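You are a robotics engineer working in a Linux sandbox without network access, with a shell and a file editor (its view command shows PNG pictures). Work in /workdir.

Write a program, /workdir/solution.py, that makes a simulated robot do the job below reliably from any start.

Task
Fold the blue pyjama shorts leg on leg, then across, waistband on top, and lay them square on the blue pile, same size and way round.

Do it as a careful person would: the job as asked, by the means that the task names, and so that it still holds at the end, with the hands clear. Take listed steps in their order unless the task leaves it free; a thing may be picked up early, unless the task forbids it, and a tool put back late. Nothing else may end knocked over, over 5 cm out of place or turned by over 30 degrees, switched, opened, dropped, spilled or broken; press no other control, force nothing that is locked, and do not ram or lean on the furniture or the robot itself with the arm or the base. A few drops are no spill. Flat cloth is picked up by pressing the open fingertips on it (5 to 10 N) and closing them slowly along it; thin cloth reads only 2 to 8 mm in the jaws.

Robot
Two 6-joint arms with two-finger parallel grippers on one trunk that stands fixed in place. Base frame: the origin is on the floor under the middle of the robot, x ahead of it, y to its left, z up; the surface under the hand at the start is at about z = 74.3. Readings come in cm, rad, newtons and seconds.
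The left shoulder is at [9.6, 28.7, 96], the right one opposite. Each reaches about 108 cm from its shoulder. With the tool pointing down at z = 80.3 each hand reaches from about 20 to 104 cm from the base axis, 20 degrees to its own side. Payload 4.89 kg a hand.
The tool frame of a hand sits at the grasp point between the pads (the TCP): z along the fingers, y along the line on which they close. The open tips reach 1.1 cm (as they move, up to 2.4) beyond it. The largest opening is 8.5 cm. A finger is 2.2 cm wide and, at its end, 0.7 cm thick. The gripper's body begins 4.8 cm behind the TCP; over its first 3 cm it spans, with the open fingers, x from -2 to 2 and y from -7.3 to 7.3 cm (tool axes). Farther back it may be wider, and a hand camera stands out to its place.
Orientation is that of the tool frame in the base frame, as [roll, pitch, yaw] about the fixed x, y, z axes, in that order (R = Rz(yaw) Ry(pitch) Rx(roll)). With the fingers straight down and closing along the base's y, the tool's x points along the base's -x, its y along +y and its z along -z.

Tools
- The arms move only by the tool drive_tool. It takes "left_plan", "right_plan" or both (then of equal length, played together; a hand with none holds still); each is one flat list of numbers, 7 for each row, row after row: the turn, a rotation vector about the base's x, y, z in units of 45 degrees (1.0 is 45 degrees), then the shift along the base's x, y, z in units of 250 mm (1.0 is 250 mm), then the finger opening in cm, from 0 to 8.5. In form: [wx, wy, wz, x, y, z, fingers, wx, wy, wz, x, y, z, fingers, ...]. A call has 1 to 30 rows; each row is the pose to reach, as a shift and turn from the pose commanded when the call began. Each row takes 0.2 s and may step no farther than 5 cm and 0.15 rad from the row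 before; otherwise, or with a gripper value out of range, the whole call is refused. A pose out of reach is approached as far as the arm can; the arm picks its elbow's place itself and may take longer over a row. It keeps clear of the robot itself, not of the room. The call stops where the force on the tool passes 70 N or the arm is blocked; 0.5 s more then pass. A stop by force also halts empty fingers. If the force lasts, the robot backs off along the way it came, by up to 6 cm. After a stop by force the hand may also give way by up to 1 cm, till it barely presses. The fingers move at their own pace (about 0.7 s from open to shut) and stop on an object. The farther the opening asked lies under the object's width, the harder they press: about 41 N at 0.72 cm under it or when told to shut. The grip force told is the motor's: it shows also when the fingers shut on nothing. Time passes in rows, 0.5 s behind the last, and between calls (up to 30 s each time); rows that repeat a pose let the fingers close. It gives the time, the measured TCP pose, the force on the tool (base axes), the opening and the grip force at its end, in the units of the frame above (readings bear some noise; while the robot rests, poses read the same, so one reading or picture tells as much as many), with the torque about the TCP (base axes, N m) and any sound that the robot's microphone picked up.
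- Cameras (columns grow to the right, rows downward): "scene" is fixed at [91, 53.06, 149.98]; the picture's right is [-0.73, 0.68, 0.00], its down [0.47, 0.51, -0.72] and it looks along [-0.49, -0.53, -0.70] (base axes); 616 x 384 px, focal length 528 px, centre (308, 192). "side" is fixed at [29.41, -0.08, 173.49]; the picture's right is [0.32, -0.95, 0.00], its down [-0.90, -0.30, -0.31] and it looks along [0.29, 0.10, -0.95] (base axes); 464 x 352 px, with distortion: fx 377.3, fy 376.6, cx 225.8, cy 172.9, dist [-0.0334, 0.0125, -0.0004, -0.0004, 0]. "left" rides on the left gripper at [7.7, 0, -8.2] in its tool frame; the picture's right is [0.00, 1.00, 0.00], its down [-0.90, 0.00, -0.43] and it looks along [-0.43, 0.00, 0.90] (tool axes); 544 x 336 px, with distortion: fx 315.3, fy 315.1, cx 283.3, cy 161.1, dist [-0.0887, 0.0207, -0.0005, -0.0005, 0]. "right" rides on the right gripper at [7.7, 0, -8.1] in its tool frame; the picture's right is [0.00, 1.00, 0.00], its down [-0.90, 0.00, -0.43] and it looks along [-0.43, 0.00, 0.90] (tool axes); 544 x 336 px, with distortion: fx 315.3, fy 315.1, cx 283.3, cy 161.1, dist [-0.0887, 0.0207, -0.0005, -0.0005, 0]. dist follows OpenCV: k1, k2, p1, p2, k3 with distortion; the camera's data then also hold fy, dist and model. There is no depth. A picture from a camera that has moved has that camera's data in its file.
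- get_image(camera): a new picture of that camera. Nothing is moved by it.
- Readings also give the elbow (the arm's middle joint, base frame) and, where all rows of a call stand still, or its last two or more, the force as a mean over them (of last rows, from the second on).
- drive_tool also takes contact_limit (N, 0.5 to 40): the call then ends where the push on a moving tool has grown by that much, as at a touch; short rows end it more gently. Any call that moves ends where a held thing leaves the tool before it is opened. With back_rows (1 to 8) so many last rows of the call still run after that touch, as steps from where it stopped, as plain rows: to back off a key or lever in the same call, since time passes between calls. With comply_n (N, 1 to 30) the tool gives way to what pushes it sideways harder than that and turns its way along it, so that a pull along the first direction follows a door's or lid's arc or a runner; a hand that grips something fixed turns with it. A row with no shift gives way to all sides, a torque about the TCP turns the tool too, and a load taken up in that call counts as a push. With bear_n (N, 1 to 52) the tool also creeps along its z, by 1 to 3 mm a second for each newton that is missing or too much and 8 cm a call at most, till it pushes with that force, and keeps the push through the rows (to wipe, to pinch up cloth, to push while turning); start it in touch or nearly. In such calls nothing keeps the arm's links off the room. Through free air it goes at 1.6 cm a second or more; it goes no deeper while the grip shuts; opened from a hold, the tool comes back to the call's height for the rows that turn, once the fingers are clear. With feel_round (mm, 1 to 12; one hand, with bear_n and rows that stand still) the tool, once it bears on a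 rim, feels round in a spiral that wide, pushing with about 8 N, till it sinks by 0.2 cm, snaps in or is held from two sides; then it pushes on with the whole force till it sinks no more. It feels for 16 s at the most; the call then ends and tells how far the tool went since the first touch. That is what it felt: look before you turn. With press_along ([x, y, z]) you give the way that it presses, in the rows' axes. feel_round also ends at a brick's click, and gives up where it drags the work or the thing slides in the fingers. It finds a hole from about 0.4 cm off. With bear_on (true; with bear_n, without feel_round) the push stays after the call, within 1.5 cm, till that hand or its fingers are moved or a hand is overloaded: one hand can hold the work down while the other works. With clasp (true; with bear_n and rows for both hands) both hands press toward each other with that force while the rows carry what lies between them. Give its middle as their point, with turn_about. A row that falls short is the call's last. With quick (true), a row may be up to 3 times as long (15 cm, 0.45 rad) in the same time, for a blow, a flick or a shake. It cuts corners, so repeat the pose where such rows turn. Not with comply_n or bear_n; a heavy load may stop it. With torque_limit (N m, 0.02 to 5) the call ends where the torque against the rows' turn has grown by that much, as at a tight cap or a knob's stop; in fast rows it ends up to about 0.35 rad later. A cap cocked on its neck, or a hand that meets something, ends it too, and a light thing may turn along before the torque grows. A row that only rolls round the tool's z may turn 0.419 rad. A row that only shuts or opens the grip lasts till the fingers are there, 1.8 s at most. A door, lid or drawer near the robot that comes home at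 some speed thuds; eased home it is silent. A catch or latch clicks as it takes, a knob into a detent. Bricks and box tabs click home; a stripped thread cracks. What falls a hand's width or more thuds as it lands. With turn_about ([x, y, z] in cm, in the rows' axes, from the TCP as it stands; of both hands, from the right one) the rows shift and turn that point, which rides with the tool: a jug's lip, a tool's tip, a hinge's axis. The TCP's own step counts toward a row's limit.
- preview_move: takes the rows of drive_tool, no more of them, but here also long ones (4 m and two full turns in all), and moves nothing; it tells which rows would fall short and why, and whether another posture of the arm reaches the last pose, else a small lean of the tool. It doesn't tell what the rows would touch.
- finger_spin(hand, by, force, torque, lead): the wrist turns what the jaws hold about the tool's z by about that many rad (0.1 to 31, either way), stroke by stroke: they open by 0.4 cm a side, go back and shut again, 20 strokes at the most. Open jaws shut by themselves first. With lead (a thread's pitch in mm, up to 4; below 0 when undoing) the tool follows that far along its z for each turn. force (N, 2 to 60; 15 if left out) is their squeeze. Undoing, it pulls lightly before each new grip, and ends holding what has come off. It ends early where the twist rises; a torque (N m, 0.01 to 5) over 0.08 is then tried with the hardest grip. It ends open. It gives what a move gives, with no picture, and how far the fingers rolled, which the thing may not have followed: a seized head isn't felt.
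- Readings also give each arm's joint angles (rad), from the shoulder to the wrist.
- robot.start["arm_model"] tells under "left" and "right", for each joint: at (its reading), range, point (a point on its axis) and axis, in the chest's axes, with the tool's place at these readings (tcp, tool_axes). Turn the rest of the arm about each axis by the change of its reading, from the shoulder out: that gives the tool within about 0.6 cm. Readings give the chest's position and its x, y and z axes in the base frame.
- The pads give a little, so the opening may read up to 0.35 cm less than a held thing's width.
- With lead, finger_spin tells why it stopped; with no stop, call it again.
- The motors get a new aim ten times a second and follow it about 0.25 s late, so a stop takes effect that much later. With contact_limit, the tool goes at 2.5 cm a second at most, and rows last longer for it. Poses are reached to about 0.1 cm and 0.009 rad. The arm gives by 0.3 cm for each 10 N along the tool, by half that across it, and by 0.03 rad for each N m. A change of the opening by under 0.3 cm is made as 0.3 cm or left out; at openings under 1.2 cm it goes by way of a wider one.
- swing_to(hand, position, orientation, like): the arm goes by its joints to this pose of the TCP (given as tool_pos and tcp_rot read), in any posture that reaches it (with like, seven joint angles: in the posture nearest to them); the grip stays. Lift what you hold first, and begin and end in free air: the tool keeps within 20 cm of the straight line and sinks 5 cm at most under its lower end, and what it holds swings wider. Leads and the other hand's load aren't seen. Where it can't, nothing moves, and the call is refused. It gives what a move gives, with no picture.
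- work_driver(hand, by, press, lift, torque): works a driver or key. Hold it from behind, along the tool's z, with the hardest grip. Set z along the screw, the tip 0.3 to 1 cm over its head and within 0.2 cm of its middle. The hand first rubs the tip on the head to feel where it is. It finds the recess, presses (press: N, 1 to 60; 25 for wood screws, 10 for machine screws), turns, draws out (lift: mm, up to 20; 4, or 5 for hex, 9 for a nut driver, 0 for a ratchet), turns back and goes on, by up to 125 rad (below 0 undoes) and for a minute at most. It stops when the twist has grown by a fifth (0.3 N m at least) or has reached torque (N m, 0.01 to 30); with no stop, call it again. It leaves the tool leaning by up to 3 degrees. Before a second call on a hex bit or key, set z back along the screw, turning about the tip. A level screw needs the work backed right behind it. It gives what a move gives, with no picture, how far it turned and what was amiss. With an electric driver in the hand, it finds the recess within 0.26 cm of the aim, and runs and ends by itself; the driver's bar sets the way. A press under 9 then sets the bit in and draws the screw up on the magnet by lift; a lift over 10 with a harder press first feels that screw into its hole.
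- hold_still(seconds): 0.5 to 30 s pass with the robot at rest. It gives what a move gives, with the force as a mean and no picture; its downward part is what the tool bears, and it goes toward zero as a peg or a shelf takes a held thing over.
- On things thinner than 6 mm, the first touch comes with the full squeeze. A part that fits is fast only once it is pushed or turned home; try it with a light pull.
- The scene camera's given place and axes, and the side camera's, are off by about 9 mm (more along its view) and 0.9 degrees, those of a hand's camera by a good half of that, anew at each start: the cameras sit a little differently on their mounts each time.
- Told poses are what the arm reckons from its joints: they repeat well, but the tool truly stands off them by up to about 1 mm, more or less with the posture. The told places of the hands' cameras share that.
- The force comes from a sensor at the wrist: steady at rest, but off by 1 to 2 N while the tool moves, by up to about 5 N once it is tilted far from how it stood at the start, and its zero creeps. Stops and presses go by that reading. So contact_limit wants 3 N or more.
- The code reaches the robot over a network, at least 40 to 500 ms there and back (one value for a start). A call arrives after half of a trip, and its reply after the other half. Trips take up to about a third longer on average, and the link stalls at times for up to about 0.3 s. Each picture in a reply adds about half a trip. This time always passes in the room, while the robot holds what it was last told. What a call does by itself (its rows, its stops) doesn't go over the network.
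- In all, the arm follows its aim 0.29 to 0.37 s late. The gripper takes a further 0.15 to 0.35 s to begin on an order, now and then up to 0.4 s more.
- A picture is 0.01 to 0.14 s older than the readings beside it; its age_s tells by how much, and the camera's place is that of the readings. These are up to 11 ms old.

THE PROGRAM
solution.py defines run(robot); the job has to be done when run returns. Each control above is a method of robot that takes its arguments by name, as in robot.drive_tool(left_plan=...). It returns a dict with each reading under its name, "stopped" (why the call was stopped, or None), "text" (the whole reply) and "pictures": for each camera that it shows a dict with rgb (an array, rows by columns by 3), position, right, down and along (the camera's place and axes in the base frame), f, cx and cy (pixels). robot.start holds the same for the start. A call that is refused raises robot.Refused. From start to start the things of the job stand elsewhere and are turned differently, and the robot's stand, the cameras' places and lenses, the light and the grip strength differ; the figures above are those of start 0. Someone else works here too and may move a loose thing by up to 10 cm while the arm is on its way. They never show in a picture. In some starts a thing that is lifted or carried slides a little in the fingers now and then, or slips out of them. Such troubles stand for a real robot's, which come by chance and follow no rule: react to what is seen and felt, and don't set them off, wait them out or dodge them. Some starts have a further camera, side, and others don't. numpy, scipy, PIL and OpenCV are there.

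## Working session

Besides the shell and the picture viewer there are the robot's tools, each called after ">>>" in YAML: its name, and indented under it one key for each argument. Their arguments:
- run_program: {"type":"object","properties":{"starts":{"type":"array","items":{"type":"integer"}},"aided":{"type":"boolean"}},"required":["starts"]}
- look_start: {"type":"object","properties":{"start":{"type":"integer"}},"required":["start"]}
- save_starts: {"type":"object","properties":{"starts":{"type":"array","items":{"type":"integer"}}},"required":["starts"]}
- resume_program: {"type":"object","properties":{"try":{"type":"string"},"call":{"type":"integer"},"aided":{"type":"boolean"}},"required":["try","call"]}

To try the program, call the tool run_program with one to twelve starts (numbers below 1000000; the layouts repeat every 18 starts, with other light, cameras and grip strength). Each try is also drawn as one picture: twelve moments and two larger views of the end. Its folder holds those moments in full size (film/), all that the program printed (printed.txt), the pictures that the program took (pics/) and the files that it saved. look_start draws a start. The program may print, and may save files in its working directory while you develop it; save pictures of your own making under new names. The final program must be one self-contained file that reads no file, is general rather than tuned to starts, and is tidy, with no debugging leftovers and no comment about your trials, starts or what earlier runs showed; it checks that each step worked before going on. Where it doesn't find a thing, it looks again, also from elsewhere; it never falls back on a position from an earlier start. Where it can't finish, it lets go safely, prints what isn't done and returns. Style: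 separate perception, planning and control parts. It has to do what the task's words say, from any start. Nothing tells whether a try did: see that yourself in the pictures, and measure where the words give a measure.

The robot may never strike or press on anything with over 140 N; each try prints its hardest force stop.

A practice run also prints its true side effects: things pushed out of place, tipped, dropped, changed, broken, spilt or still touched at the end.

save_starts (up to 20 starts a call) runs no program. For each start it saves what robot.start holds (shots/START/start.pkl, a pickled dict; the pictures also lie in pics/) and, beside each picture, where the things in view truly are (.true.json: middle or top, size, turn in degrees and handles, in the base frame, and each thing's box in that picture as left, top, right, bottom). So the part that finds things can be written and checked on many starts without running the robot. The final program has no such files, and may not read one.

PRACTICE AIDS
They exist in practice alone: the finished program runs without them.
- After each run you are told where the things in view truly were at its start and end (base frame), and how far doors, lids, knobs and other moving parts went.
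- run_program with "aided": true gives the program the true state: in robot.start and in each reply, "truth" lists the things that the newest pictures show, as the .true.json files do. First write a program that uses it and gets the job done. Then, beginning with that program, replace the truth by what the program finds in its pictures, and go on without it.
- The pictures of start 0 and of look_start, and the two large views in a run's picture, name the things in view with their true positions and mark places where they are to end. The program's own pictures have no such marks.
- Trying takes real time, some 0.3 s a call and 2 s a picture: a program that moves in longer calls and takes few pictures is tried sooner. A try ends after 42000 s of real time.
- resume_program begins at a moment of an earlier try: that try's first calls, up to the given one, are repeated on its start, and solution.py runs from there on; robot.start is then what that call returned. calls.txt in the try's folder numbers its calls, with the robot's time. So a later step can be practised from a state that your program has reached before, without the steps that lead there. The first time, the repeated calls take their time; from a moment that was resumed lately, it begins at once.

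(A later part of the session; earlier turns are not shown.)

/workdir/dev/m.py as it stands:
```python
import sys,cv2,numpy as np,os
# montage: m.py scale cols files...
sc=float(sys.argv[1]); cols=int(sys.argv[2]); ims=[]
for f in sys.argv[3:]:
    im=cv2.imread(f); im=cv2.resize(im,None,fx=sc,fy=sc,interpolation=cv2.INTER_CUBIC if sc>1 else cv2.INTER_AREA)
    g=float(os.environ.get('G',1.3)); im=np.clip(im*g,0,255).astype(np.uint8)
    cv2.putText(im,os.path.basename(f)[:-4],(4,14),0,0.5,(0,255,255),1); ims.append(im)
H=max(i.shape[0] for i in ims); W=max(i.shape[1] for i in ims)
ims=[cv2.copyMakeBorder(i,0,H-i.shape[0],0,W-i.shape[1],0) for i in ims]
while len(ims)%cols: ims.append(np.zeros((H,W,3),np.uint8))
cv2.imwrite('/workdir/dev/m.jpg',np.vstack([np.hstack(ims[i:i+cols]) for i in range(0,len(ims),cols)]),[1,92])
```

>>> run_program:
  starts: [0,1,7,10]
  aided: true

```text
start 0: the program ran to its end; ended at 77 s after 36 calls; force stops 1, the hardest at 108 N; side effects: none; picture: runs/004_start0/film.png
truly, at the start (base frame, cm): blue pyjama shorts middle [48.9, 14.0, 76.9], its own corners (two of the hem, then the upper outer ends) [[50.7, 21.9, 74.4], [53.6, 4.5, 74.4], [48.3, 15.0, 76.4], [51.1, 16.3, 77.1]], the middle of its top edge [52.1, 21.6, 76.7], 21% lying open; folded pyjama shorts middle [54.9, -26.2, 76.7], turned -105.0 degrees; folded pyjama shorts middle [53.5, -25.0, 75.1], turned -107.0 degrees; snake plant middle [91.6, 62.7, 99.3], turned -82.0 degrees
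truly, at the end (base frame, cm): blue pyjama shorts middle [77.2, 38.4, 75.5], its own corners (two of the hem, then the upper outer ends) [[52.2, 41.5, 74.4], [83.8, 3.5, 74.5], [80.7, 42.5, 76.7], [86.2, 67.4, 75.0]], the middle of its top edge [84.8, 55.0, 75.2], 62% lying open; folded pyjama shorts middle [54.9, -26.2, 76.7], turned -105.0 degrees; folded pyjama shorts middle [53.5, -25.0, 75.1], turned -107.0 degrees
    truth {'centre': [51.7, 13.3, 81.7], 'corners': [[56.2, -9.6, 88.6], [62.2, 24.6, 75.2], [49.3, 36.2, 75.9], [47.7, -2.9, 84.2]], 'top_z': 113.7, 'own_corners': [[55.1, 31.9, 74.4], [56.2, -4.8, 108.6], [47.5, 17.2, 78.0], [49.3, 36.2, 75.9]], 'lies_open': 0.26, 'neck': [62.2, 24.6, 75.2]}
[two] t=60.5 real=708 stop=None pics=[]
    left [38.85, 50.96, 126.17] F [1.4, -0.9, -2.1] open 0.28 41.2
    right [38.88, 1.04, 126.22] F [-0.2, 0.6, -1.2] open 0.21 24.1
[taut] t=65.3 real=746 stop=stopped in row 11 (left hand): the force on the tool changed by as much as was asked; the commanded pose now lies on the row's line, as far along as the tool got pics=[]
    left [38.9, 60.12, 126.13] F [1.5, -3.6, -1.3] open 0.28 40.6
    right [38.89, -5.82, 126.19] F [0.0, 3.4, -1.4] open 0.21 24.1
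    truth {'centre': [39.1, 32.8, 111.8], 'corners': [[38.8, -5.5, 123.4], [40.7, 61.0, 123.2], [38.7, 61.8, 125.3], [38.8, -5.5, 123.4]], 'top_z': 125.3, 'own_corners': [[37.6, 39.9, 83.9], [38.2, -2.8, 119.7], [38.4, 37.0, 115.9], [39.6, 61.7, 124.8]], 'lies_open': 0.27, 'neck': [48.5, 49.7, 112.4]}
    truth {'centre': [39.0, 32.9, 111.7], 'corners': [[38.8, -5.5, 123.4], [40.3, 61.5, 124.0], [38.7, 61.8, 125.3], [38.8, -5.5, 123.4]], 'top_z': 125.3, 'own_corners': [[37.7, 40.8, 83.7], [38.3, -2.8, 119.7], [38.2, 37.0, 115.7], [39.6, 61.7, 124.8]], 'lies_open': 0.26, 'neck': [48.2, 49.9, 112.0]}
    truth {'centre': [39.0, 32.9, 111.7], 'corners': [[38.8, -5.5, 123.4], [40.3, 61.5, 124.0], [38.7, 61.7, 125.3], [38.8, -5.5, 123.4]], 'top_z': 125.3, 'own_corners': [[37.0, 40.7, 83.8], [38.3, -2.8, 119.7], [38.2, 37.0, 115.9], [39.6, 61.7, 124.8]], 'lies_open': 0.26, 'neck': [48.2, 49.7, 112.1]}
[laid] t=70.3 real=793 stop=stopped in row 20 (left hand): the force on the tool passed its limit at 108 N (the readings are from after the stop); the commanded pose is now the measured one pics=[]
    left [84.63, 64.32, 85.6] F [-8.7, -4.1, 7.6] open 0.28 40.6
    right [84.52, -1.89, 82.83] F [-0.3, 2.9, 0.4] open 0.21 24.2
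    truth {'centre': [77.2, 38.4, 75.5], 'corners': [[86.3, 2.1, 75.1], [89.1, 6.7, 75.5], [86.2, 67.4, 75.0], [49.8, 42.2, 75.6]], 'top_z': 78.0, 'own_corners': [[52.2, 41.5, 74.4], [83.8, 3.5, 74.5], [80.7, 42.5, 76.7], [86.2, 67.4, 75.0]], 'lies_open': 0.62, 'neck': [84.8, 55.0, 75.2]}
[end] t=76.7 real=822 stop=None pics=[]
    left [72.78, 36.83, 120.25] F [1.4, -0.1, 1.0] open 8.05 0.1
    right [59.6, -25.85, 109.23] F [-0.1, 0.1, -0.3] open 8.05 0.0

start 1: the program ran to its end; ended at 82 s after 36 calls; force stops 1, the hardest at 70 N; side effects: none; picture: runs/004_start1/film.png
truly, at the start (base frame, cm): blue pyjama shorts middle [50.6, 8.8, 77.1], its own corners (two of the hem, then the upper outer ends) [[52.7, 16.6, 74.6], [55.0, -0.9, 74.6], [50.0, 9.8, 76.6], [52.9, 11.0, 77.3]], the middle of its top edge [54.0, 16.2, 76.9], 21% lying open; folded pyjama shorts middle [59.5, -31.2, 76.9], turned -112.0 degrees; folded pyjama shorts middle [58.8, -29.5, 75.2], turned -115.0 degrees
truly, at the end (base frame, cm): blue pyjama shorts middle [78.9, 26.0, 75.5], its own corners (two of the hem, then the upper outer ends) [[50.4, 37.5, 74.6], [78.4, -2.7, 74.6], [74.6, 25.3, 74.6], [87.8, 50.3, 74.6]], the middle of its top edge [82.0, 37.7, 74.6], 62% lying open; folded pyjama shorts middle [59.5, -31.2, 76.9], turned -112.0 degrees; folded pyjama shorts middle [58.8, -29.5, 75.2], turned -115.0 degrees
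 truth {'centre': [56.5, 6.8, 84.3], 'corners': [[53.3, -12.4, 96.7], [65.6, -6.2, 77.1], [62.5, 25.6, 76.3], [48.8, 25.6, 75.2]], 'top_z': 109.8, 'own_corners': [[49.4, 25.1, 74.6], [57.8, -7.0, 97.5], [64.2, -7.2, 76.5], [61.2, 23.9, 74.6]], 'lies_open': 0.26, 'neck': [64.8, 10.8, 75.2]}
[two] t=68.2 real=823 stop=None pics=[]
    left [40.52, 45.73, 126.3] F [-0.4, -2.0, -1.1] open 0.24 63.2
    right [40.63, -4.23, 126.48] F [0.4, 1.6, -0.6] open 0.27 90.8
[taut] t=70.2 real=838 stop=stopped in row 3 (right hand): the force on the tool changed by as much as was asked; the commanded pose now lies on the row's line, as far along as the tool got pics=[]
    left [40.53, 47.45, 126.32] F [-0.3, -4.0, -0.5] open 0.24 64.1
    right [40.6, -5.38, 126.46] F [-0.2, 3.7, -0.7] open 0.27 90.5
    truth {'centre': [40.7, 24.6, 114.0], 'corners': [[39.2, -6.4, 117.6], [42.7, -5.8, 112.7], [44.7, 49.5, 120.8], [37.9, 50.9, 121.9]], 'top_z': 125.6, 'own_corners': [[37.9, 36.0, 85.7], [41.4, -6.4, 112.5], [42.1, 22.1, 106.4], [42.6, 49.3, 118.5]], 'lies_open': 0.15, 'neck': [43.1, 36.6, 114.6]}
    truth {'centre': [40.5, 24.6, 114.0], 'corners': [[39.0, -6.4, 117.6], [42.5, -6.0, 112.7], [44.6, 49.5, 120.7], [37.8, 50.9, 121.9]], 'top_z': 125.6, 'own_corners': [[37.2, 36.4, 85.7], [41.1, -6.6, 112.6], [41.9, 22.1, 106.3], [42.5, 49.3, 118.5]], 'lies_open': 0.16, 'neck': [43.1, 36.6, 114.6]}
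    truth {'centre': [40.6, 24.6, 114.0], 'corners': [[39.0, -6.5, 117.6], [42.5, -5.9, 112.7], [44.6, 49.5, 120.7], [37.8, 50.9, 121.9]], 'top_z': 125.6, 'own_corners': [[38.0, 36.3, 85.7], [41.2, -6.6, 112.6], [42.0, 22.1, 106.3], [42.5, 49.3, 118.5]], 'lies_open': 0.16, 'neck': [43.2, 36.6, 114.6]}
[laid] t=76.5 real=897 stop=stopped in row 20 (left hand): the force on the tool passed its limit at 70 N (the readings are from after the stop); the commanded pose is now the measured one pics=[]
    left [84.39, 51.21, 84.73] F [-0.9, -2.8, 2.2] open 0.24 63.8
    right [84.49, -1.34, 84.92] F [-1.3, 3.6, 0.9] open 0.27 91.1
    truth {'centre': [78.9, 26.0, 75.5], 'corners': [[70.3, 2.2, 75.4], [88.3, -5.0, 78.4], [90.6, 51.1, 75.4], [53.4, 42.8, 74.9]], 'top_z': 80.0, 'own_corners': [[50.4, 37.5, 74.6], [78.4, -2.7, 74.6], [74.6, 25.3, 74.6], [87.8, 50.3, 74.6]], 'lies_open': 0.62, 'neck': [82.0, 37.7, 74.6]}
[end] t=81.5 real=920 stop=None pics=[]
    left [74.95, 31.95, 116.98] F [-1.2, 0.1, 0.3] open 7.64 0.0
    right [62.4, -23.13, 106.64] F [-0.3, -0.1, 0.0] open 7.67 0.1

start 7: the program ran to its end; ended at 89 s after 36 calls; force stops 0; side effects: shorts table snake plant was pushed out of place; picture: runs/004_start7/film.png
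truly, at the start (base frame, cm): blue pyjama shorts middle [48.3, 8.0, 77.1], its own corners (two of the hem, then the upper outer ends) [[50.1, 15.9, 74.6], [53.0, -1.5, 74.6], [47.6, 9.1, 76.6], [50.5, 10.4, 77.3]], the middle of its top edge [51.4, 15.6, 76.9], 21% lying open; folded pyjama shorts middle [45.2, -29.6, 76.9], turned -98.0 degrees; folded pyjama shorts middle [43.2, -29.2, 75.2], turned -101.0 degrees
truly, at the end (base frame, cm): blue pyjama shorts middle [77.9, 29.9, 75.4], its own corners (two of the hem, then the upper outer ends) [[88.1, -2.5, 75.0], [63.8, 37.2, 74.6], [78.2, 58.1, 76.1], [58.9, 28.1, 75.8]], the middle of its top edge [68.3, 43.6, 75.7], 55% lying open; folded pyjama shorts middle [45.2, -29.6, 76.9], turned -98.0 degrees; folded pyjama shorts middle [43.2, -29.2, 75.2], turned -101.0 degrees
6 stop=None pics=[]
    left [55.53, 21.76, 77.43] F [-0.5, 0.6, 5.6] open 0.3 58.2
    right [54.25, -10.05, 110.69] F [-0.1, -0.1, -1.1] open 0.22 50.6
    truth {'centre': [53.2, 4.7, 81.7], 'corners': [[60.6, -13.5, 96.9], [63.2, 22.7, 75.8], [44.9, 22.7, 76.4], [44.7, -5.7, 82.0]], 'top_z': 110.8, 'own_corners': [[57.0, -10.0, 106.7], [53.2, 18.8, 74.6], [46.7, 19.4, 74.6], [56.1, -1.2, 75.1]], 'lies_open': 0.27, 'neck': [48.7, 15.0, 74.6]}
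[two] t=72.8 real=913 stop=None pics=[]
    left [38.27, 45.03, 126.35] F [0.0, -0.7, -1.4] open 0.3 58.2
    right [38.26, -5.05, 126.42] F [-0.9, 0.8, -1.6] open 0.22 50.2
[taut] t=76.0 real=941 stop=stopped in row 6 (left hand): the force on the tool changed by as much as was asked; the commanded pose now lies on the row's line, as far along as the tool got pics=[]
    left [38.35, 49.56, 126.32] F [-0.3, -3.8, -1.1] open 0.3 58.3
    right [38.28, -8.36, 126.38] F [-0.3, 3.9, -1.8] open 0.22 50.5
    truth {'centre': [38.9, 26.1, 113.1], 'corners': [[37.8, -10.3, 123.4], [43.6, -5.3, 117.0], [40.6, 52.3, 114.1], [35.2, 50.9, 113.7]], 'top_z': 126.1, 'own_corners': [[40.7, -7.0, 121.7], [41.5, 36.2, 94.0], [37.6, 52.5, 114.0], [35.9, 24.7, 94.9]], 'lies_open': 0.2, 'neck': [38.0, 40.4, 104.2]}
    truth {'centre': [39.0, 26.1, 113.1], 'corners': [[37.8, -10.2, 123.4], [43.6, -5.3, 116.9], [40.7, 52.2, 114.1], [35.3, 50.9, 113.7]], 'top_z': 126.1, 'own_corners': [[40.7, -7.0, 121.7], [41.8, 36.2, 94.0], [37.7, 52.5, 114.0], [36.2, 24.7, 94.9]], 'lies_open': 0.2, 'neck': [38.1, 40.4, 104.2]}
    truth {'centre': [38.9, 26.1, 113.1], 'corners': [[37.8, -10.2, 123.4], [43.5, -5.3, 116.9], [40.6, 52.3, 114.0], [35.2, 50.9, 113.7]], 'top_z': 126.1, 'own_corners': [[40.7, -7.0, 121.7], [41.5, 36.2, 94.0], [37.6, 52.5, 114.0], [36.0, 24.7, 94.9]], 'lies_open': 0.2, 'neck': [38.0, 40.4, 104.2]}
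[laid] t=82.4 real=993 stop=None pics=[]
    left [86.35, 53.46, 80.55] F [-0.5, -5.6, 0.4] open 0.3 58.0
    right [86.25, -4.35, 80.6] F [-0.2, 2.1, 0.0] open 0.22 50.1
    truth {'centre': [77.9, 29.9, 75.4], 'corners': [[84.1, -3.4, 75.9], [90.2, -3.4, 77.0], [88.4, 55.3, 75.6], [65.6, 45.8, 74.6]], 'top_z': 78.3, 'own_corners': [[88.1, -2.5, 75.0], [63.8, 37.2, 74.6], [78.2, 58.1, 76.1], [58.9, 28.1, 75.8]], 'lies_open': 0.55, 'neck': [68.3, 43.6, 75.7]}
[end] t=88.1 real=1008 stop=None pics=[]
    left [72.91, 30.7, 118.51] F [0.8, -0.5, -0.9] open 7.84 0.1
    right [61.65, -24.6, 107.28] F [-0.6, -0.5, -1.2] open 7.81 0.1

start 10: the program ran to its end; ended at 114 s after 41 calls; force stops 1, the hardest at 89 N; side effects: none; picture: runs/004_start10/film.png
truly, at the start (base frame, cm): blue pyjama shorts middle [48.5, 7.2, 76.1], its own corners (two of the hem, then the upper outer ends) [[50.5, 15.1, 73.6], [53.0, -2.4, 73.6], [47.9, 8.3, 75.6], [50.8, 9.5, 76.3]], the middle of its top edge [51.8, 14.8, 75.9], 21% lying open; folded pyjama shorts middle [58.7, -32.2, 75.9], turned -102.0 degrees; folded pyjama shorts middle [57.5, -30.9, 74.2], turned -105.0 degrees
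truly, at the end (base frame, cm): blue pyjama shorts middle [54.5, 35.8, 75.5], its own corners (two of the hem, then the upper outer ends) [[52.4, 17.9, 73.6], [62.3, 12.7, 73.6], [56.5, 40.7, 74.6], [52.0, 37.1, 73.6]], the middle of its top edge [57.6, 44.3, 73.9], 32% lying open; folded pyjama shorts middle [58.8, -32.2, 75.9], turned -102.0 degrees; folded pyjama shorts middle [57.6, -30.9, 74.2], turned -105.0 degrees
13.9
[shut] t=75.0 real=813 stop=None pics=[]
    left [48.55, 50.71, 76.64] F [-0.2, -1.1, -1.6] open 0.0 25.2
    right [59.24, -19.32, 100.66] F [-2.8, -2.6, 1.0] open 0.0 13.9
    truth {'centre': [54.5, 35.8, 75.5], 'corners': [[63.4, 12.2, 73.6], [59.5, 52.3, 74.4], [48.2, 50.9, 74.1], [39.7, 25.1, 73.7]], 'top_z': 80.8, 'own_corners': [[52.4, 17.9, 73.6], [62.3, 12.7, 73.6], [56.5, 40.7, 74.6], [52.0, 37.1, 73.6]], 'lies_open': 0.32, 'neck': [57.6, 44.3, 73.9]}
[two] t=78.6 real=833 stop=stopped in row 7 (right hand): the force on the tool passed its limit at 89 N (the readings are from after the stop); the commanded pose is now the measured one pics=[]
    left [48.17, 50.42, 78.79] F [-0.2, -1.3, -1.6] open 0.0 25.2
    right [58.87, -18.96, 78.73] F [-3.3, -2.1, 4.1] open 0.0 14.2
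[taut] t=101.1 real=851 stop=None pics=[]
    left [38.45, 64.23, 125.48] F [-0.4, -1.4, -2.0] open 0.0 25.4
    right [38.41, -20.89, 125.8] F [-1.8, -1.8, -0.4] open 0.0 14.2
    truth {'centre': [54.5, 35.8, 75.5], 'corners': [[63.4, 12.2, 73.6], [59.5, 52.3, 74.4], [48.1, 50.9, 74.1], [39.7, 25.1, 73.7]], 'top_z': 80.9, 'own_corners': [[52.4, 17.9, 73.6], [62.3, 12.7, 73.6], [56.5, 40.7, 74.6], [52.0, 37.1, 73.6]], 'lies_open': 0.32, 'neck': [57.6, 44.3, 73.9]}
    truth {'centre': [54.5, 35.8, 75.5], 'corners': [[63.4, 12.2, 73.6], [59.5, 52.3, 74.4], [48.1, 50.9, 74.1], [39.7, 25.1, 73.7]], 'top_z': 80.9, 'own_corners': [[52.4, 17.9, 73.6], [62.3, 12.7, 73.6], [56.5, 40.7, 74.6], [52.0, 37.1, 73.6]], 'lies_open': 0.32, 'neck': [57.6, 44.3, 73.9]}
    truth {'centre': [54.5, 35.8, 75.5], 'corners': [[63.4, 12.2, 73.6], [59.5, 52.3, 74.4], [48.1, 50.9, 74.1], [39.7, 25.1, 73.7]], 'top_z': 80.9, 'own_corners': [[52.4, 17.9, 73.6], [62.3, 12.7, 73.6], [56.5, 40.7, 74.6], [52.0, 37.1, 73.6]], 'lies_open': 0.32, 'neck': [57.6, 44.3, 73.9]}
[laid] t=107.7 real=857 stop=None pics=[]
    left [74.49, 67.18, 91.0] F [-0.9, -1.2, -1.6] open 0.0 25.3
    right [71.85, -18.14, 93.51] F [-3.1, -2.2, 0.7] open 0.0 13.7
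    truth {'centre': [54.5, 35.8, 75.5], 'corners': [[63.4, 12.2, 73.6], [59.5, 52.3, 74.4], [48.1, 50.9, 74.1], [39.7, 25.1, 73.7]], 'top_z': 80.9, 'own_corners': [[52.4, 17.9, 73.6], [62.3, 12.7, 73.6], [56.5, 40.7, 74.6], [52.0, 37.1, 73.6]], 'lies_open': 0.32, 'neck': [57.6, 44.3, 73.9]}
[end] t=113.3 real=862 stop=None pics=[]
    left [64.04, 39.82, 120.72] F [-0.3, -0.6, -1.7] open 7.33 0.2
    right [52.15, -26.4, 114.74] F [-1.6, 2.6, -1.4] open 7.29 0.1
```

```bash
cd /workdir; grep -v truth runs/004_start10/printed.txt | cut -c1-150 | head -32; for i in 0 1; do P=runs/004_start$i/pics; F="$F $(ls $P/*.png | grep -v 000_)"; done; G=1.3 python3 dev/m.py 0.62 6 $F
```

```text
[touch] t=9.9 real=65 stop=stopped in row 13 (left hand): the force on the tool changed by as much as was asked; the commanded pose now lies on the ro
    left [48.62, 7.19, 77.7] F [0.4, 0.0, 3.5] open 4.0 0.2
    right [54.51, -22.56, 106.48] F [0.2, 3.4, -0.3] open 8.51 0.0
[shut] t=18.0 real=289 stop=None pics=[]
    left [48.57, 7.22, 77.66] F [-0.5, 0.3, 4.0] open 0.85 12.1
    right [54.49, -22.55, 106.49] F [0.0, 3.4, 0.0] open 8.51 0.2
[up] t=22.9 real=400 stop=None pics=[]
    left [54.34, 11.25, 139.47] F [0.4, -0.2, -2.6] open 0.67 8.4
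    right [54.51, -22.56, 106.48] F [-0.1, 3.4, -0.7] open 8.51 0.1
lowest [62.12445192 11.20677127 99.3309062 ]
tip [61.93140595 12.01777095] [-0.27188438  0.96232993]
[touch] t=38.1 real=621 stop=stopped in row 5 (right hand): the force on the tool changed by as much as was asked; the commanded pose now lies on the 
    left [54.32, 43.24, 92.56] F [0.3, -0.4, -1.6] open 0.67 7.3
    right [61.4, 14.23, 76.06] F [-0.5, -0.6, 1.7] open 4.0 0.4
[shut] t=46.1 real=705 stop=None pics=[]
    left [54.31, 43.23, 92.57] F [0.4, -0.5, -1.6] open 0.67 7.4
    right [61.36, 14.24, 76.21] F [0.3, 0.1, 6.3] open 0.78 3.5
[up] t=50.7 real=750 stop=stopped in row 4 (right hand): the held thing left the tool; the commanded pose is now the measured one pics=[]
    left [51.9, 46.66, 96.36] F [0.3, -0.1, -0.1] open 8.47 0.1
    right [59.85, 16.5, 91.24] F [0.4, 0.6, -0.7] open 0.0 14.6
lowest [ 176.68653955   75.07744762 -538.99097894]
tip [48.94990588 52.85680592] [-0.16907719 -0.98560281]
[touch] t=71.9 real=786 stop=stopped in row 4 (left hand): the force on the tool changed by as much as was asked; the commanded pose now lies on the r
    left [48.56, 50.66, 76.75] F [-0.4, -1.7, 1.0] open 4.03 0.1
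    right [59.26, -19.32, 100.65] F [-2.6, -2.4, 0.7] open 0.0 13.9
[shut] t=75.0 real=813 stop=None pics=[]
    left [48.55, 50.71, 76.64] F [-0.2, -1.1, -1.6] open 0.0 25.2
    right [59.24, -19.32, 100.66] F [-2.8, -2.6, 1.0] open 0.0 13.9
[two] t=78.6 real=833 stop=stopped in row 7 (right hand): the force on the tool passed its limit at 89 N (the readings are from after the stop); the c
    left [48.17, 50.42, 78.79] F [-0.2, -1.3, -1.6] open 0.0 25.2
    right [58.87, -18.96, 78.73] F [-3.3, -2.1, 4.1] open 0.0 14.2
[taut] t=101.1 real=851 stop=None pics=[]
```

View /workdir/dev/m.jpg

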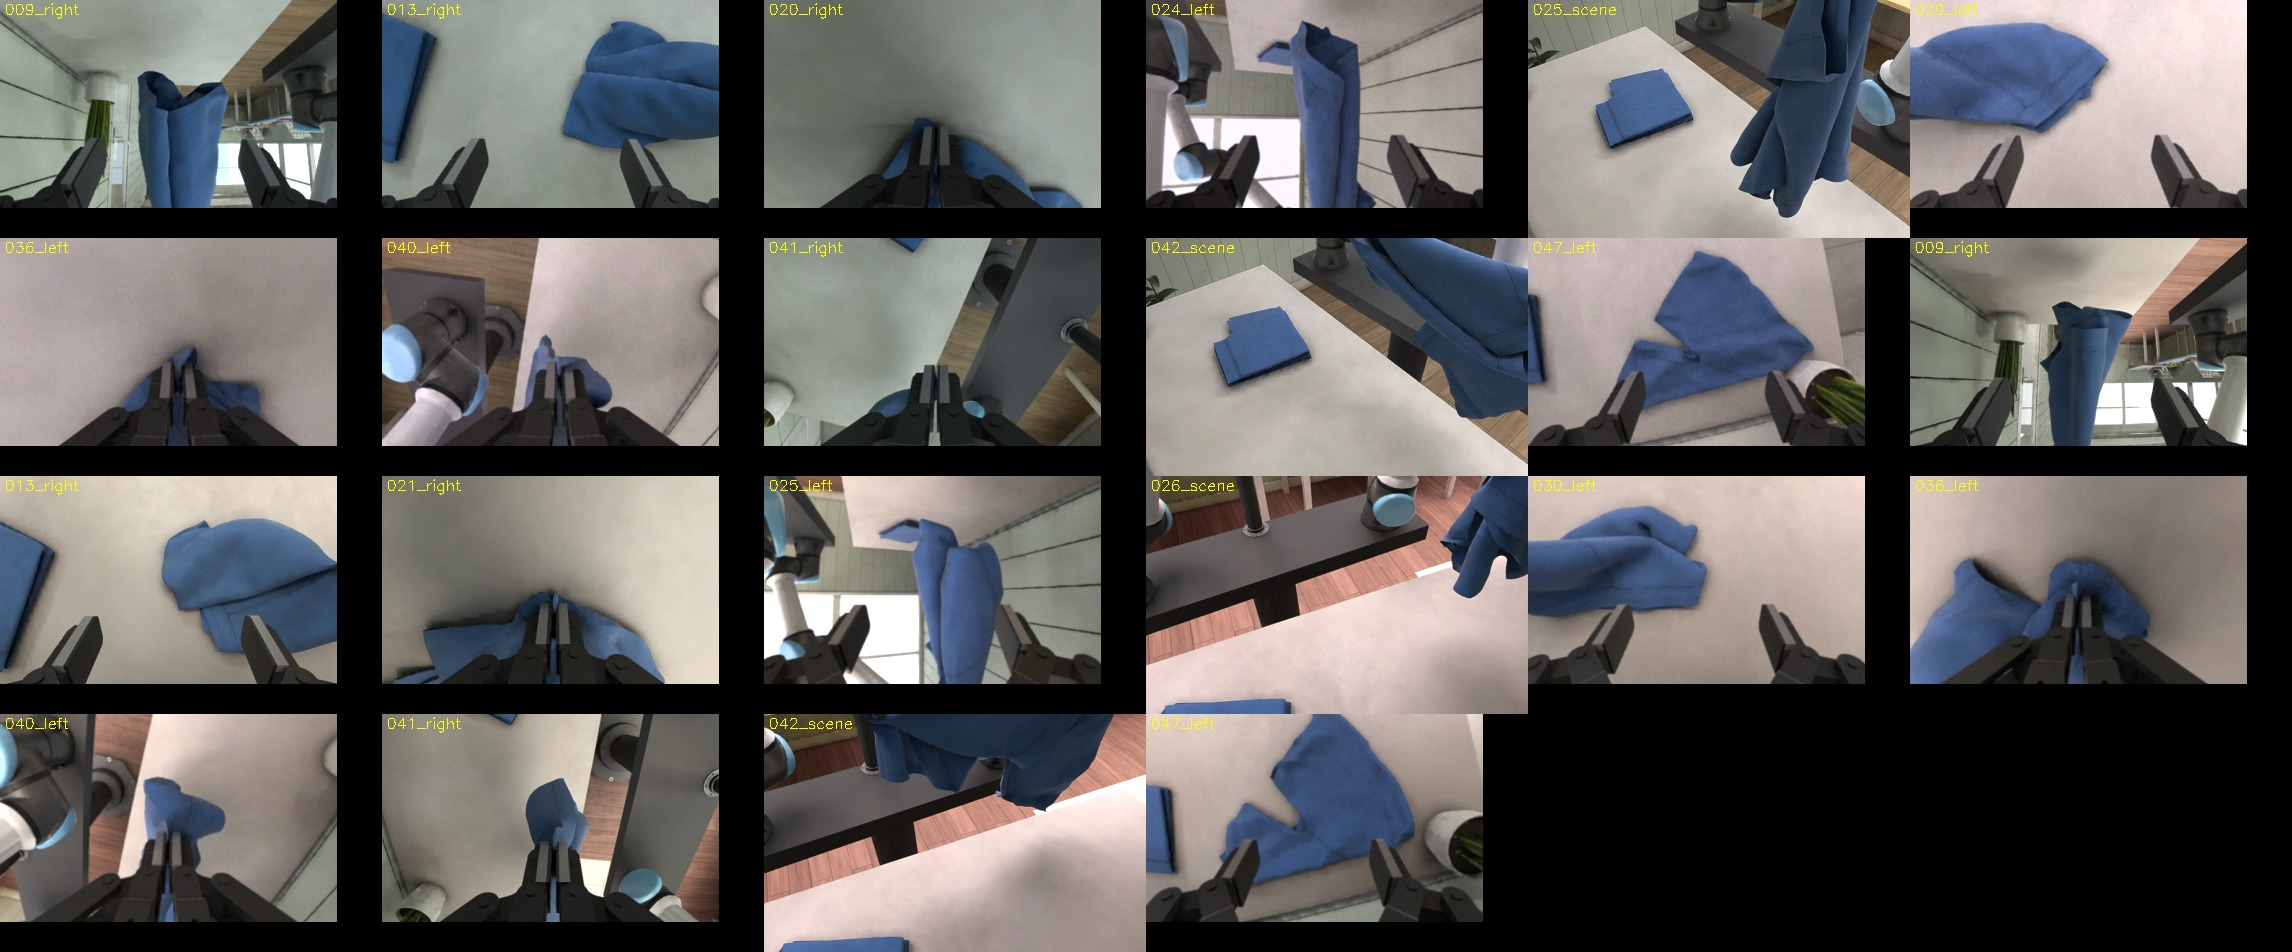

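```bash
cd /workdir && for i in 0 1 7; do grep -A2 -E '^\[(touch|shut)' runs/004_start$i/printed.txt | grep -v '^--' | cut -c1-80 | paste - - - | sed 's/stop=.*\t    left/ L/; s/  */ /g' | cut -c1-190; done; head -18 runs/004_start10/calls.txt | tr '\n' ';';  P=runs/004_start10/pics; G=1.3 python3 dev/m.py 0.9 3 $(ls $P/*.png | grep -v 000_ | head -3) runs/004_start0/pics/047_left.png runs/004_start1/pics/047_left.png $(ls runs/004_start7/pics/*left.png | tail -1)
```

```text
[touch] t=7.8 real=52 L [52.12, 21.61, 78.17] F [0.5, 0.5, 3.7] open 4.07 0.9	 right [54.93, -15.78, 107.34] F [0.0, 1.6, -2.4] open 8.51 0.1
[shut] t=10.8 real=128 L [52.14, 21.58, 78.01] F [1.3, -1.6, 2.8] open 0.16 28.6	 right [54.93, -15.78, 107.34] F [0.0, 1.5, -2.3] open 8.51 0.0
[touch] t=26.6 real=300 L [54.85, 50.03, 104.01] F [0.7, -0.8, -0.8] open 0.16 28.7	 right [61.54, 19.5, 76.88] F [-0.4, 0.6, 1.7] open 4.0 0.2
[shut] t=30.0 real=356 L [54.85, 50.03, 104.02] F [0.6, -1.0, -0.8] open 0.16 28.8	 right [61.59, 19.54, 77.07] F [-0.1, 0.6, 6.4] open 0.21 24.9
[touch] t=49.0 real=583 L [48.87, 33.89, 76.98] F [1.3, -0.1, 2.5] open 4.05 0.0	 right [54.89, -4.0, 115.39] F [-0.2, 0.4, -1.0] open 0.21 24.3
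[shut] t=56.9 real=675 L [48.91, 33.91, 77.08] F [-0.8, 0.6, 8.3] open 0.55 5.2	 right [54.87, -4.0, 115.4] F [-0.3, 0.5, -1.0] open 0.21 24.5
[touch] t=8.1 real=18 L [37.06, 10.91, 77.12] F [-0.5, 0.8, 2.4] open 4.05 0.1	 right [56.61, -21.02, 107.54] F [-0.4, -0.3, -0.3] open 8.53 0.0
[shut] t=16.7 real=172 L [37.13, 10.91, 77.3] F [-0.2, 0.6, 9.3] open 0.59 11.9	 right [56.6, -21.02, 107.55] F [-0.5, -0.5, 0.0] open 8.53 0.0
[touch] t=36.2 real=473 L [56.1, 44.88, 105.29] F [-0.2, 0.1, -0.9] open 0.57 10.9	 right [56.39, 11.89, 77.0] F [-0.4, -0.1, 3.0] open 4.08 0.2
[shut] t=39.6 real=525 L [56.1, 44.88, 105.29] F [-0.6, 0.1, -1.0] open 0.57 11.1	 right [56.43, 11.85, 77.09] F [0.9, -0.6, 4.9] open 0.27 90.6
[touch] t=60.1 real=724 L [57.57, 24.88, 77.33] F [-1.4, 0.2, 5.1] open 4.05 0.2	 right [56.59, -9.24, 110.94] F [0.0, -0.1, -1.2] open 0.27 90.9
[shut] t=63.8 real=771 L [57.57, 24.87, 77.47] F [0.5, 1.7, 10.8] open 0.27 64.3	 right [56.59, -9.24, 110.95] F [-0.2, 0.2, -1.0] open 0.27 91.0
[touch] t=9.0 real=37 L [60.94, 2.73, 77.69] F [-0.4, -0.6, 3.7] open 4.03 0.7	 right [54.32, -21.8, 107.49] F [0.2, -2.1, 4.1] open 8.51 0.1
[shut] t=17.0 real=246 L [60.92, 2.74, 77.9] F [0.2, 0.0, 8.5] open 0.81 10.1	 right [54.31, -21.8, 107.5] F [0.4, -1.9, 4.2] open 8.51 0.2
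[touch] t=33.6 real=526 L [54.24, 44.05, 109.47] F [-0.3, -0.5, -1.6] open 0.44 66.5	 right [53.19, 15.75, 76.98] F [-0.6, -0.3, 1.0] open 4.0 0.3
[shut] t=43.4 real=628 L [54.23, 44.05, 109.48] F [-0.6, -0.3, -1.7] open 0.44 66.7	 right [53.19, 15.79, 77.13] F [-1.2, 1.3, 6.2] open 0.22 49.9
[touch] t=64.8 real=824 L [55.57, 21.78, 77.44] F [-0.5, 0.0, 3.3] open 4.07 0.7	 right [54.26, -10.05, 110.69] F [-0.4, -0.2, -1.4] open 0.22 50.0
[shut] t=68.3 real=866 L [55.53, 21.76, 77.43] F [-0.5, 0.6, 5.6] open 0.3 58.2	 right [54.25, -10.05, 110.69] F [-0.1, -0.1, -1.1] open 0.22 50.6
1 3.5 s drive_tool;2 5.0 s drive_tool;3 6.2 s drive_tool;4 9.9 s drive_tool;5 18.0 s drive_tool;6 22.9 s drive_tool;7 23.3 s get_image;8 25.9 s drive_tool;9 30.0 s drive_tool;10 30.4 s get_image;11 34.5 s drive_tool;12 35.9 s drive_tool;13 38.1 s drive_tool;14 46.1 s drive_tool;15 46.6 s get_image;16 49.1 s drive_tool;17 50.7 s drive_tool;18 51.2 s get_image;
```

View /workdir/dev/m.jpg

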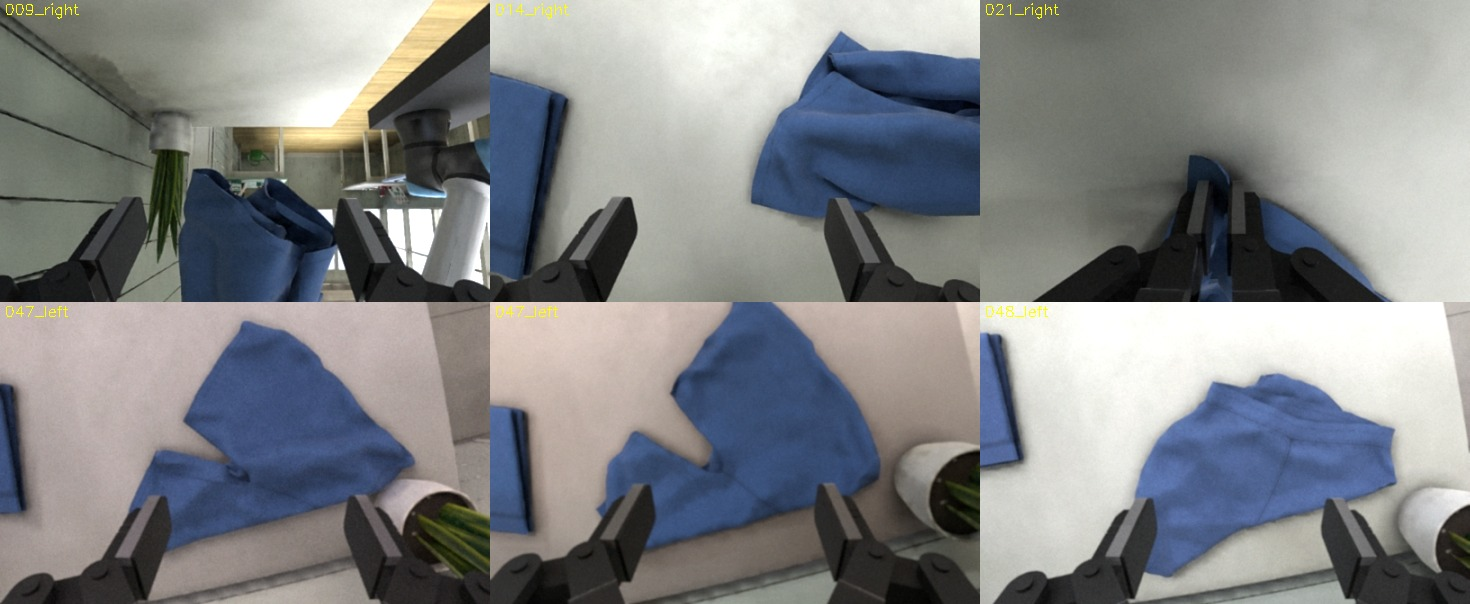

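>>> save_starts:
  starts: [15,33,51,69,87,105,123,141,159,177,195,213]

```text
shots/15: start.pkl, pics/000_scene.true.json, pics/000_right.true.json, pics/000_left.true.json, pics/000_side.true.json
shots/33: start.pkl, pics/000_scene.true.json, pics/000_right.true.json, pics/000_left.true.json, pics/000_side.true.json
shots/51: start.pkl, pics/000_scene.true.json, pics/000_right.true.json, pics/000_left.true.json, pics/000_side.true.json
shots/69: start.pkl, pics/000_scene.true.json, pics/000_right.true.json, pics/000_left.true.json, pics/000_side.true.json
shots/87: start.pkl, pics/000_scene.true.json, pics/000_right.true.json, pics/000_left.true.json, pics/000_side.true.json
shots/105: start.pkl, pics/000_scene.true.json, pics/000_right.true.json, pics/000_left.true.json, pics/000_side.true.json
shots/123: start.pkl, pics/000_scene.true.json, pics/000_right.true.json, pics/000_left.true.json, pics/000_side.true.json
shots/141: start.pkl, pics/000_scene.true.json, pics/000_right.true.json, pics/000_left.true.json, pics/000_side.true.json
shots/159: start.pkl, pics/000_scene.true.json, pics/000_right.true.json, pics/000_left.true.json, pics/000_side.true.json
shots/177: start.pkl, pics/000_scene.true.json, pics/000_right.true.json, pics/000_left.true.json, pics/000_side.true.json
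shots/195: start.pkl, pics/000_scene.true.json, pics/000_right.true.json, pics/000_left.true.json, pics/000_side.true.json
shots/213: start.pkl, pics/000_scene.true.json, pics/000_right.true.json, pics/000_left.true.json, pics/000_side.true.json
```

```bash
cd /workdir
python3 - <<'E'
import pickle
for i in range(15,214,18):
    s=pickle.load(open(f'/workdir/shots/{i}/start.pkl','rb')); print(i,s['pictures']['scene']['position'],s['left_tool_pos'],s['right_tool_pos'],list(s['pictures']),s['pictures']['left']['f'],s['pictures']['left']['rgb'].shape)
E
grep -o '"centre": [^]]*]' shots/{15,33,51}/pics/000_scene.true.json
```

```text
15 [ 22.35 -44.42 153.91] [55.46, 29.9, 108.67] [62.34, -27.24, 110.28] ['scene', 'right', 'left', 'side'] 315.3 (336, 544, 3)
33 [ 89.76  21.43 152.54] [66.39, 21.8, 107.02] [51.91, -21.17, 108.84] ['scene', 'right', 'left', 'side'] 315.3 (336, 544, 3)
51 [ 87.66 -45.67 140.6 ] [63.7, 22.39, 108.22] [62.27, -24.46, 102.02] ['scene', 'right', 'left', 'side'] 315.3 (336, 544, 3)
69 [ 95.93 -18.95 156.58] [64.95, 21.58, 107.23] [70.43, -32.47, 102.81] ['scene', 'right', 'left', 'side'] 315.3 (336, 544, 3)
87 [ 92.1  -10.93 153.48] [63.84, 35.12, 106.09] [53.58, -16.54, 102.52] ['scene', 'right', 'left', 'side'] 315.3 (336, 544, 3)
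105 [ 90.33  27.96 140.98] [53.35, 17.15, 105.58] [59.18, -31.38, 105.07] ['scene', 'right', 'left', 'side'] 315.3 (336, 544, 3)
123 [ 95.99  -9.41 142.52] [53.28, 17.48, 100.62] [50.78, -23.78, 108.78] ['scene', 'right', 'left', 'side'] 315.3 (336, 544, 3)
141 [ 17.45  23.84 153.33] [53.03, 18.19, 109.12] [60.6, -29.45, 99.98] ['scene', 'right', 'left', 'side'] 315.3 (336, 544, 3)
159 [ 87.4  -41.84 147.46] [67.45, 24.08, 103.31] [55.73, -27.6, 106.21] ['scene', 'right', 'left', 'side'] 315.3 (336, 544, 3)
177 [ 82.75 -20.97 149.06] [59.25, 26.79, 102.21] [53.35, -17.16, 105.0] ['scene', 'right', 'left', 'side'] 315.3 (336, 544, 3)
195 [ 33.76  46.12 158.67] [63.85, 30.65, 106.06] [69.21, -35.62, 105.41] ['scene', 'right', 'left', 'side'] 315.3 (336, 544, 3)
213 [ 75.76 -34.41 148.12] [52.49, 19.56, 105.9] [56.82, -23.73, 99.88] ['scene', 'right', 'left', 'side'] 315.3 (336, 544, 3)
shots/15/pics/000_scene.true.json:"centre": [56.0, 6.6, 76.9]
shots/15/pics/000_scene.true.json:"centre": [64.6, -38.2, 76.7]
shots/15/pics/000_scene.true.json:"centre": [62.6, -37.9, 75.1]
shots/33/pics/000_scene.true.json:"centre": [56.0, 6.6, 76.9]
shots/33/pics/000_scene.true.json:"centre": [64.6, -38.2, 76.7]
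shots/33/pics/000_scene.true.json:"centre": [62.6, -37.9, 75.1]
shots/51/pics/000_scene.true.json:"centre": [56.0, 6.6, 76.9]
shots/51/pics/000_scene.true.json:"centre": [64.6, -38.2, 76.7]
shots/51/pics/000_scene.true.json:"centre": [62.6, -37.9, 75.1]
```

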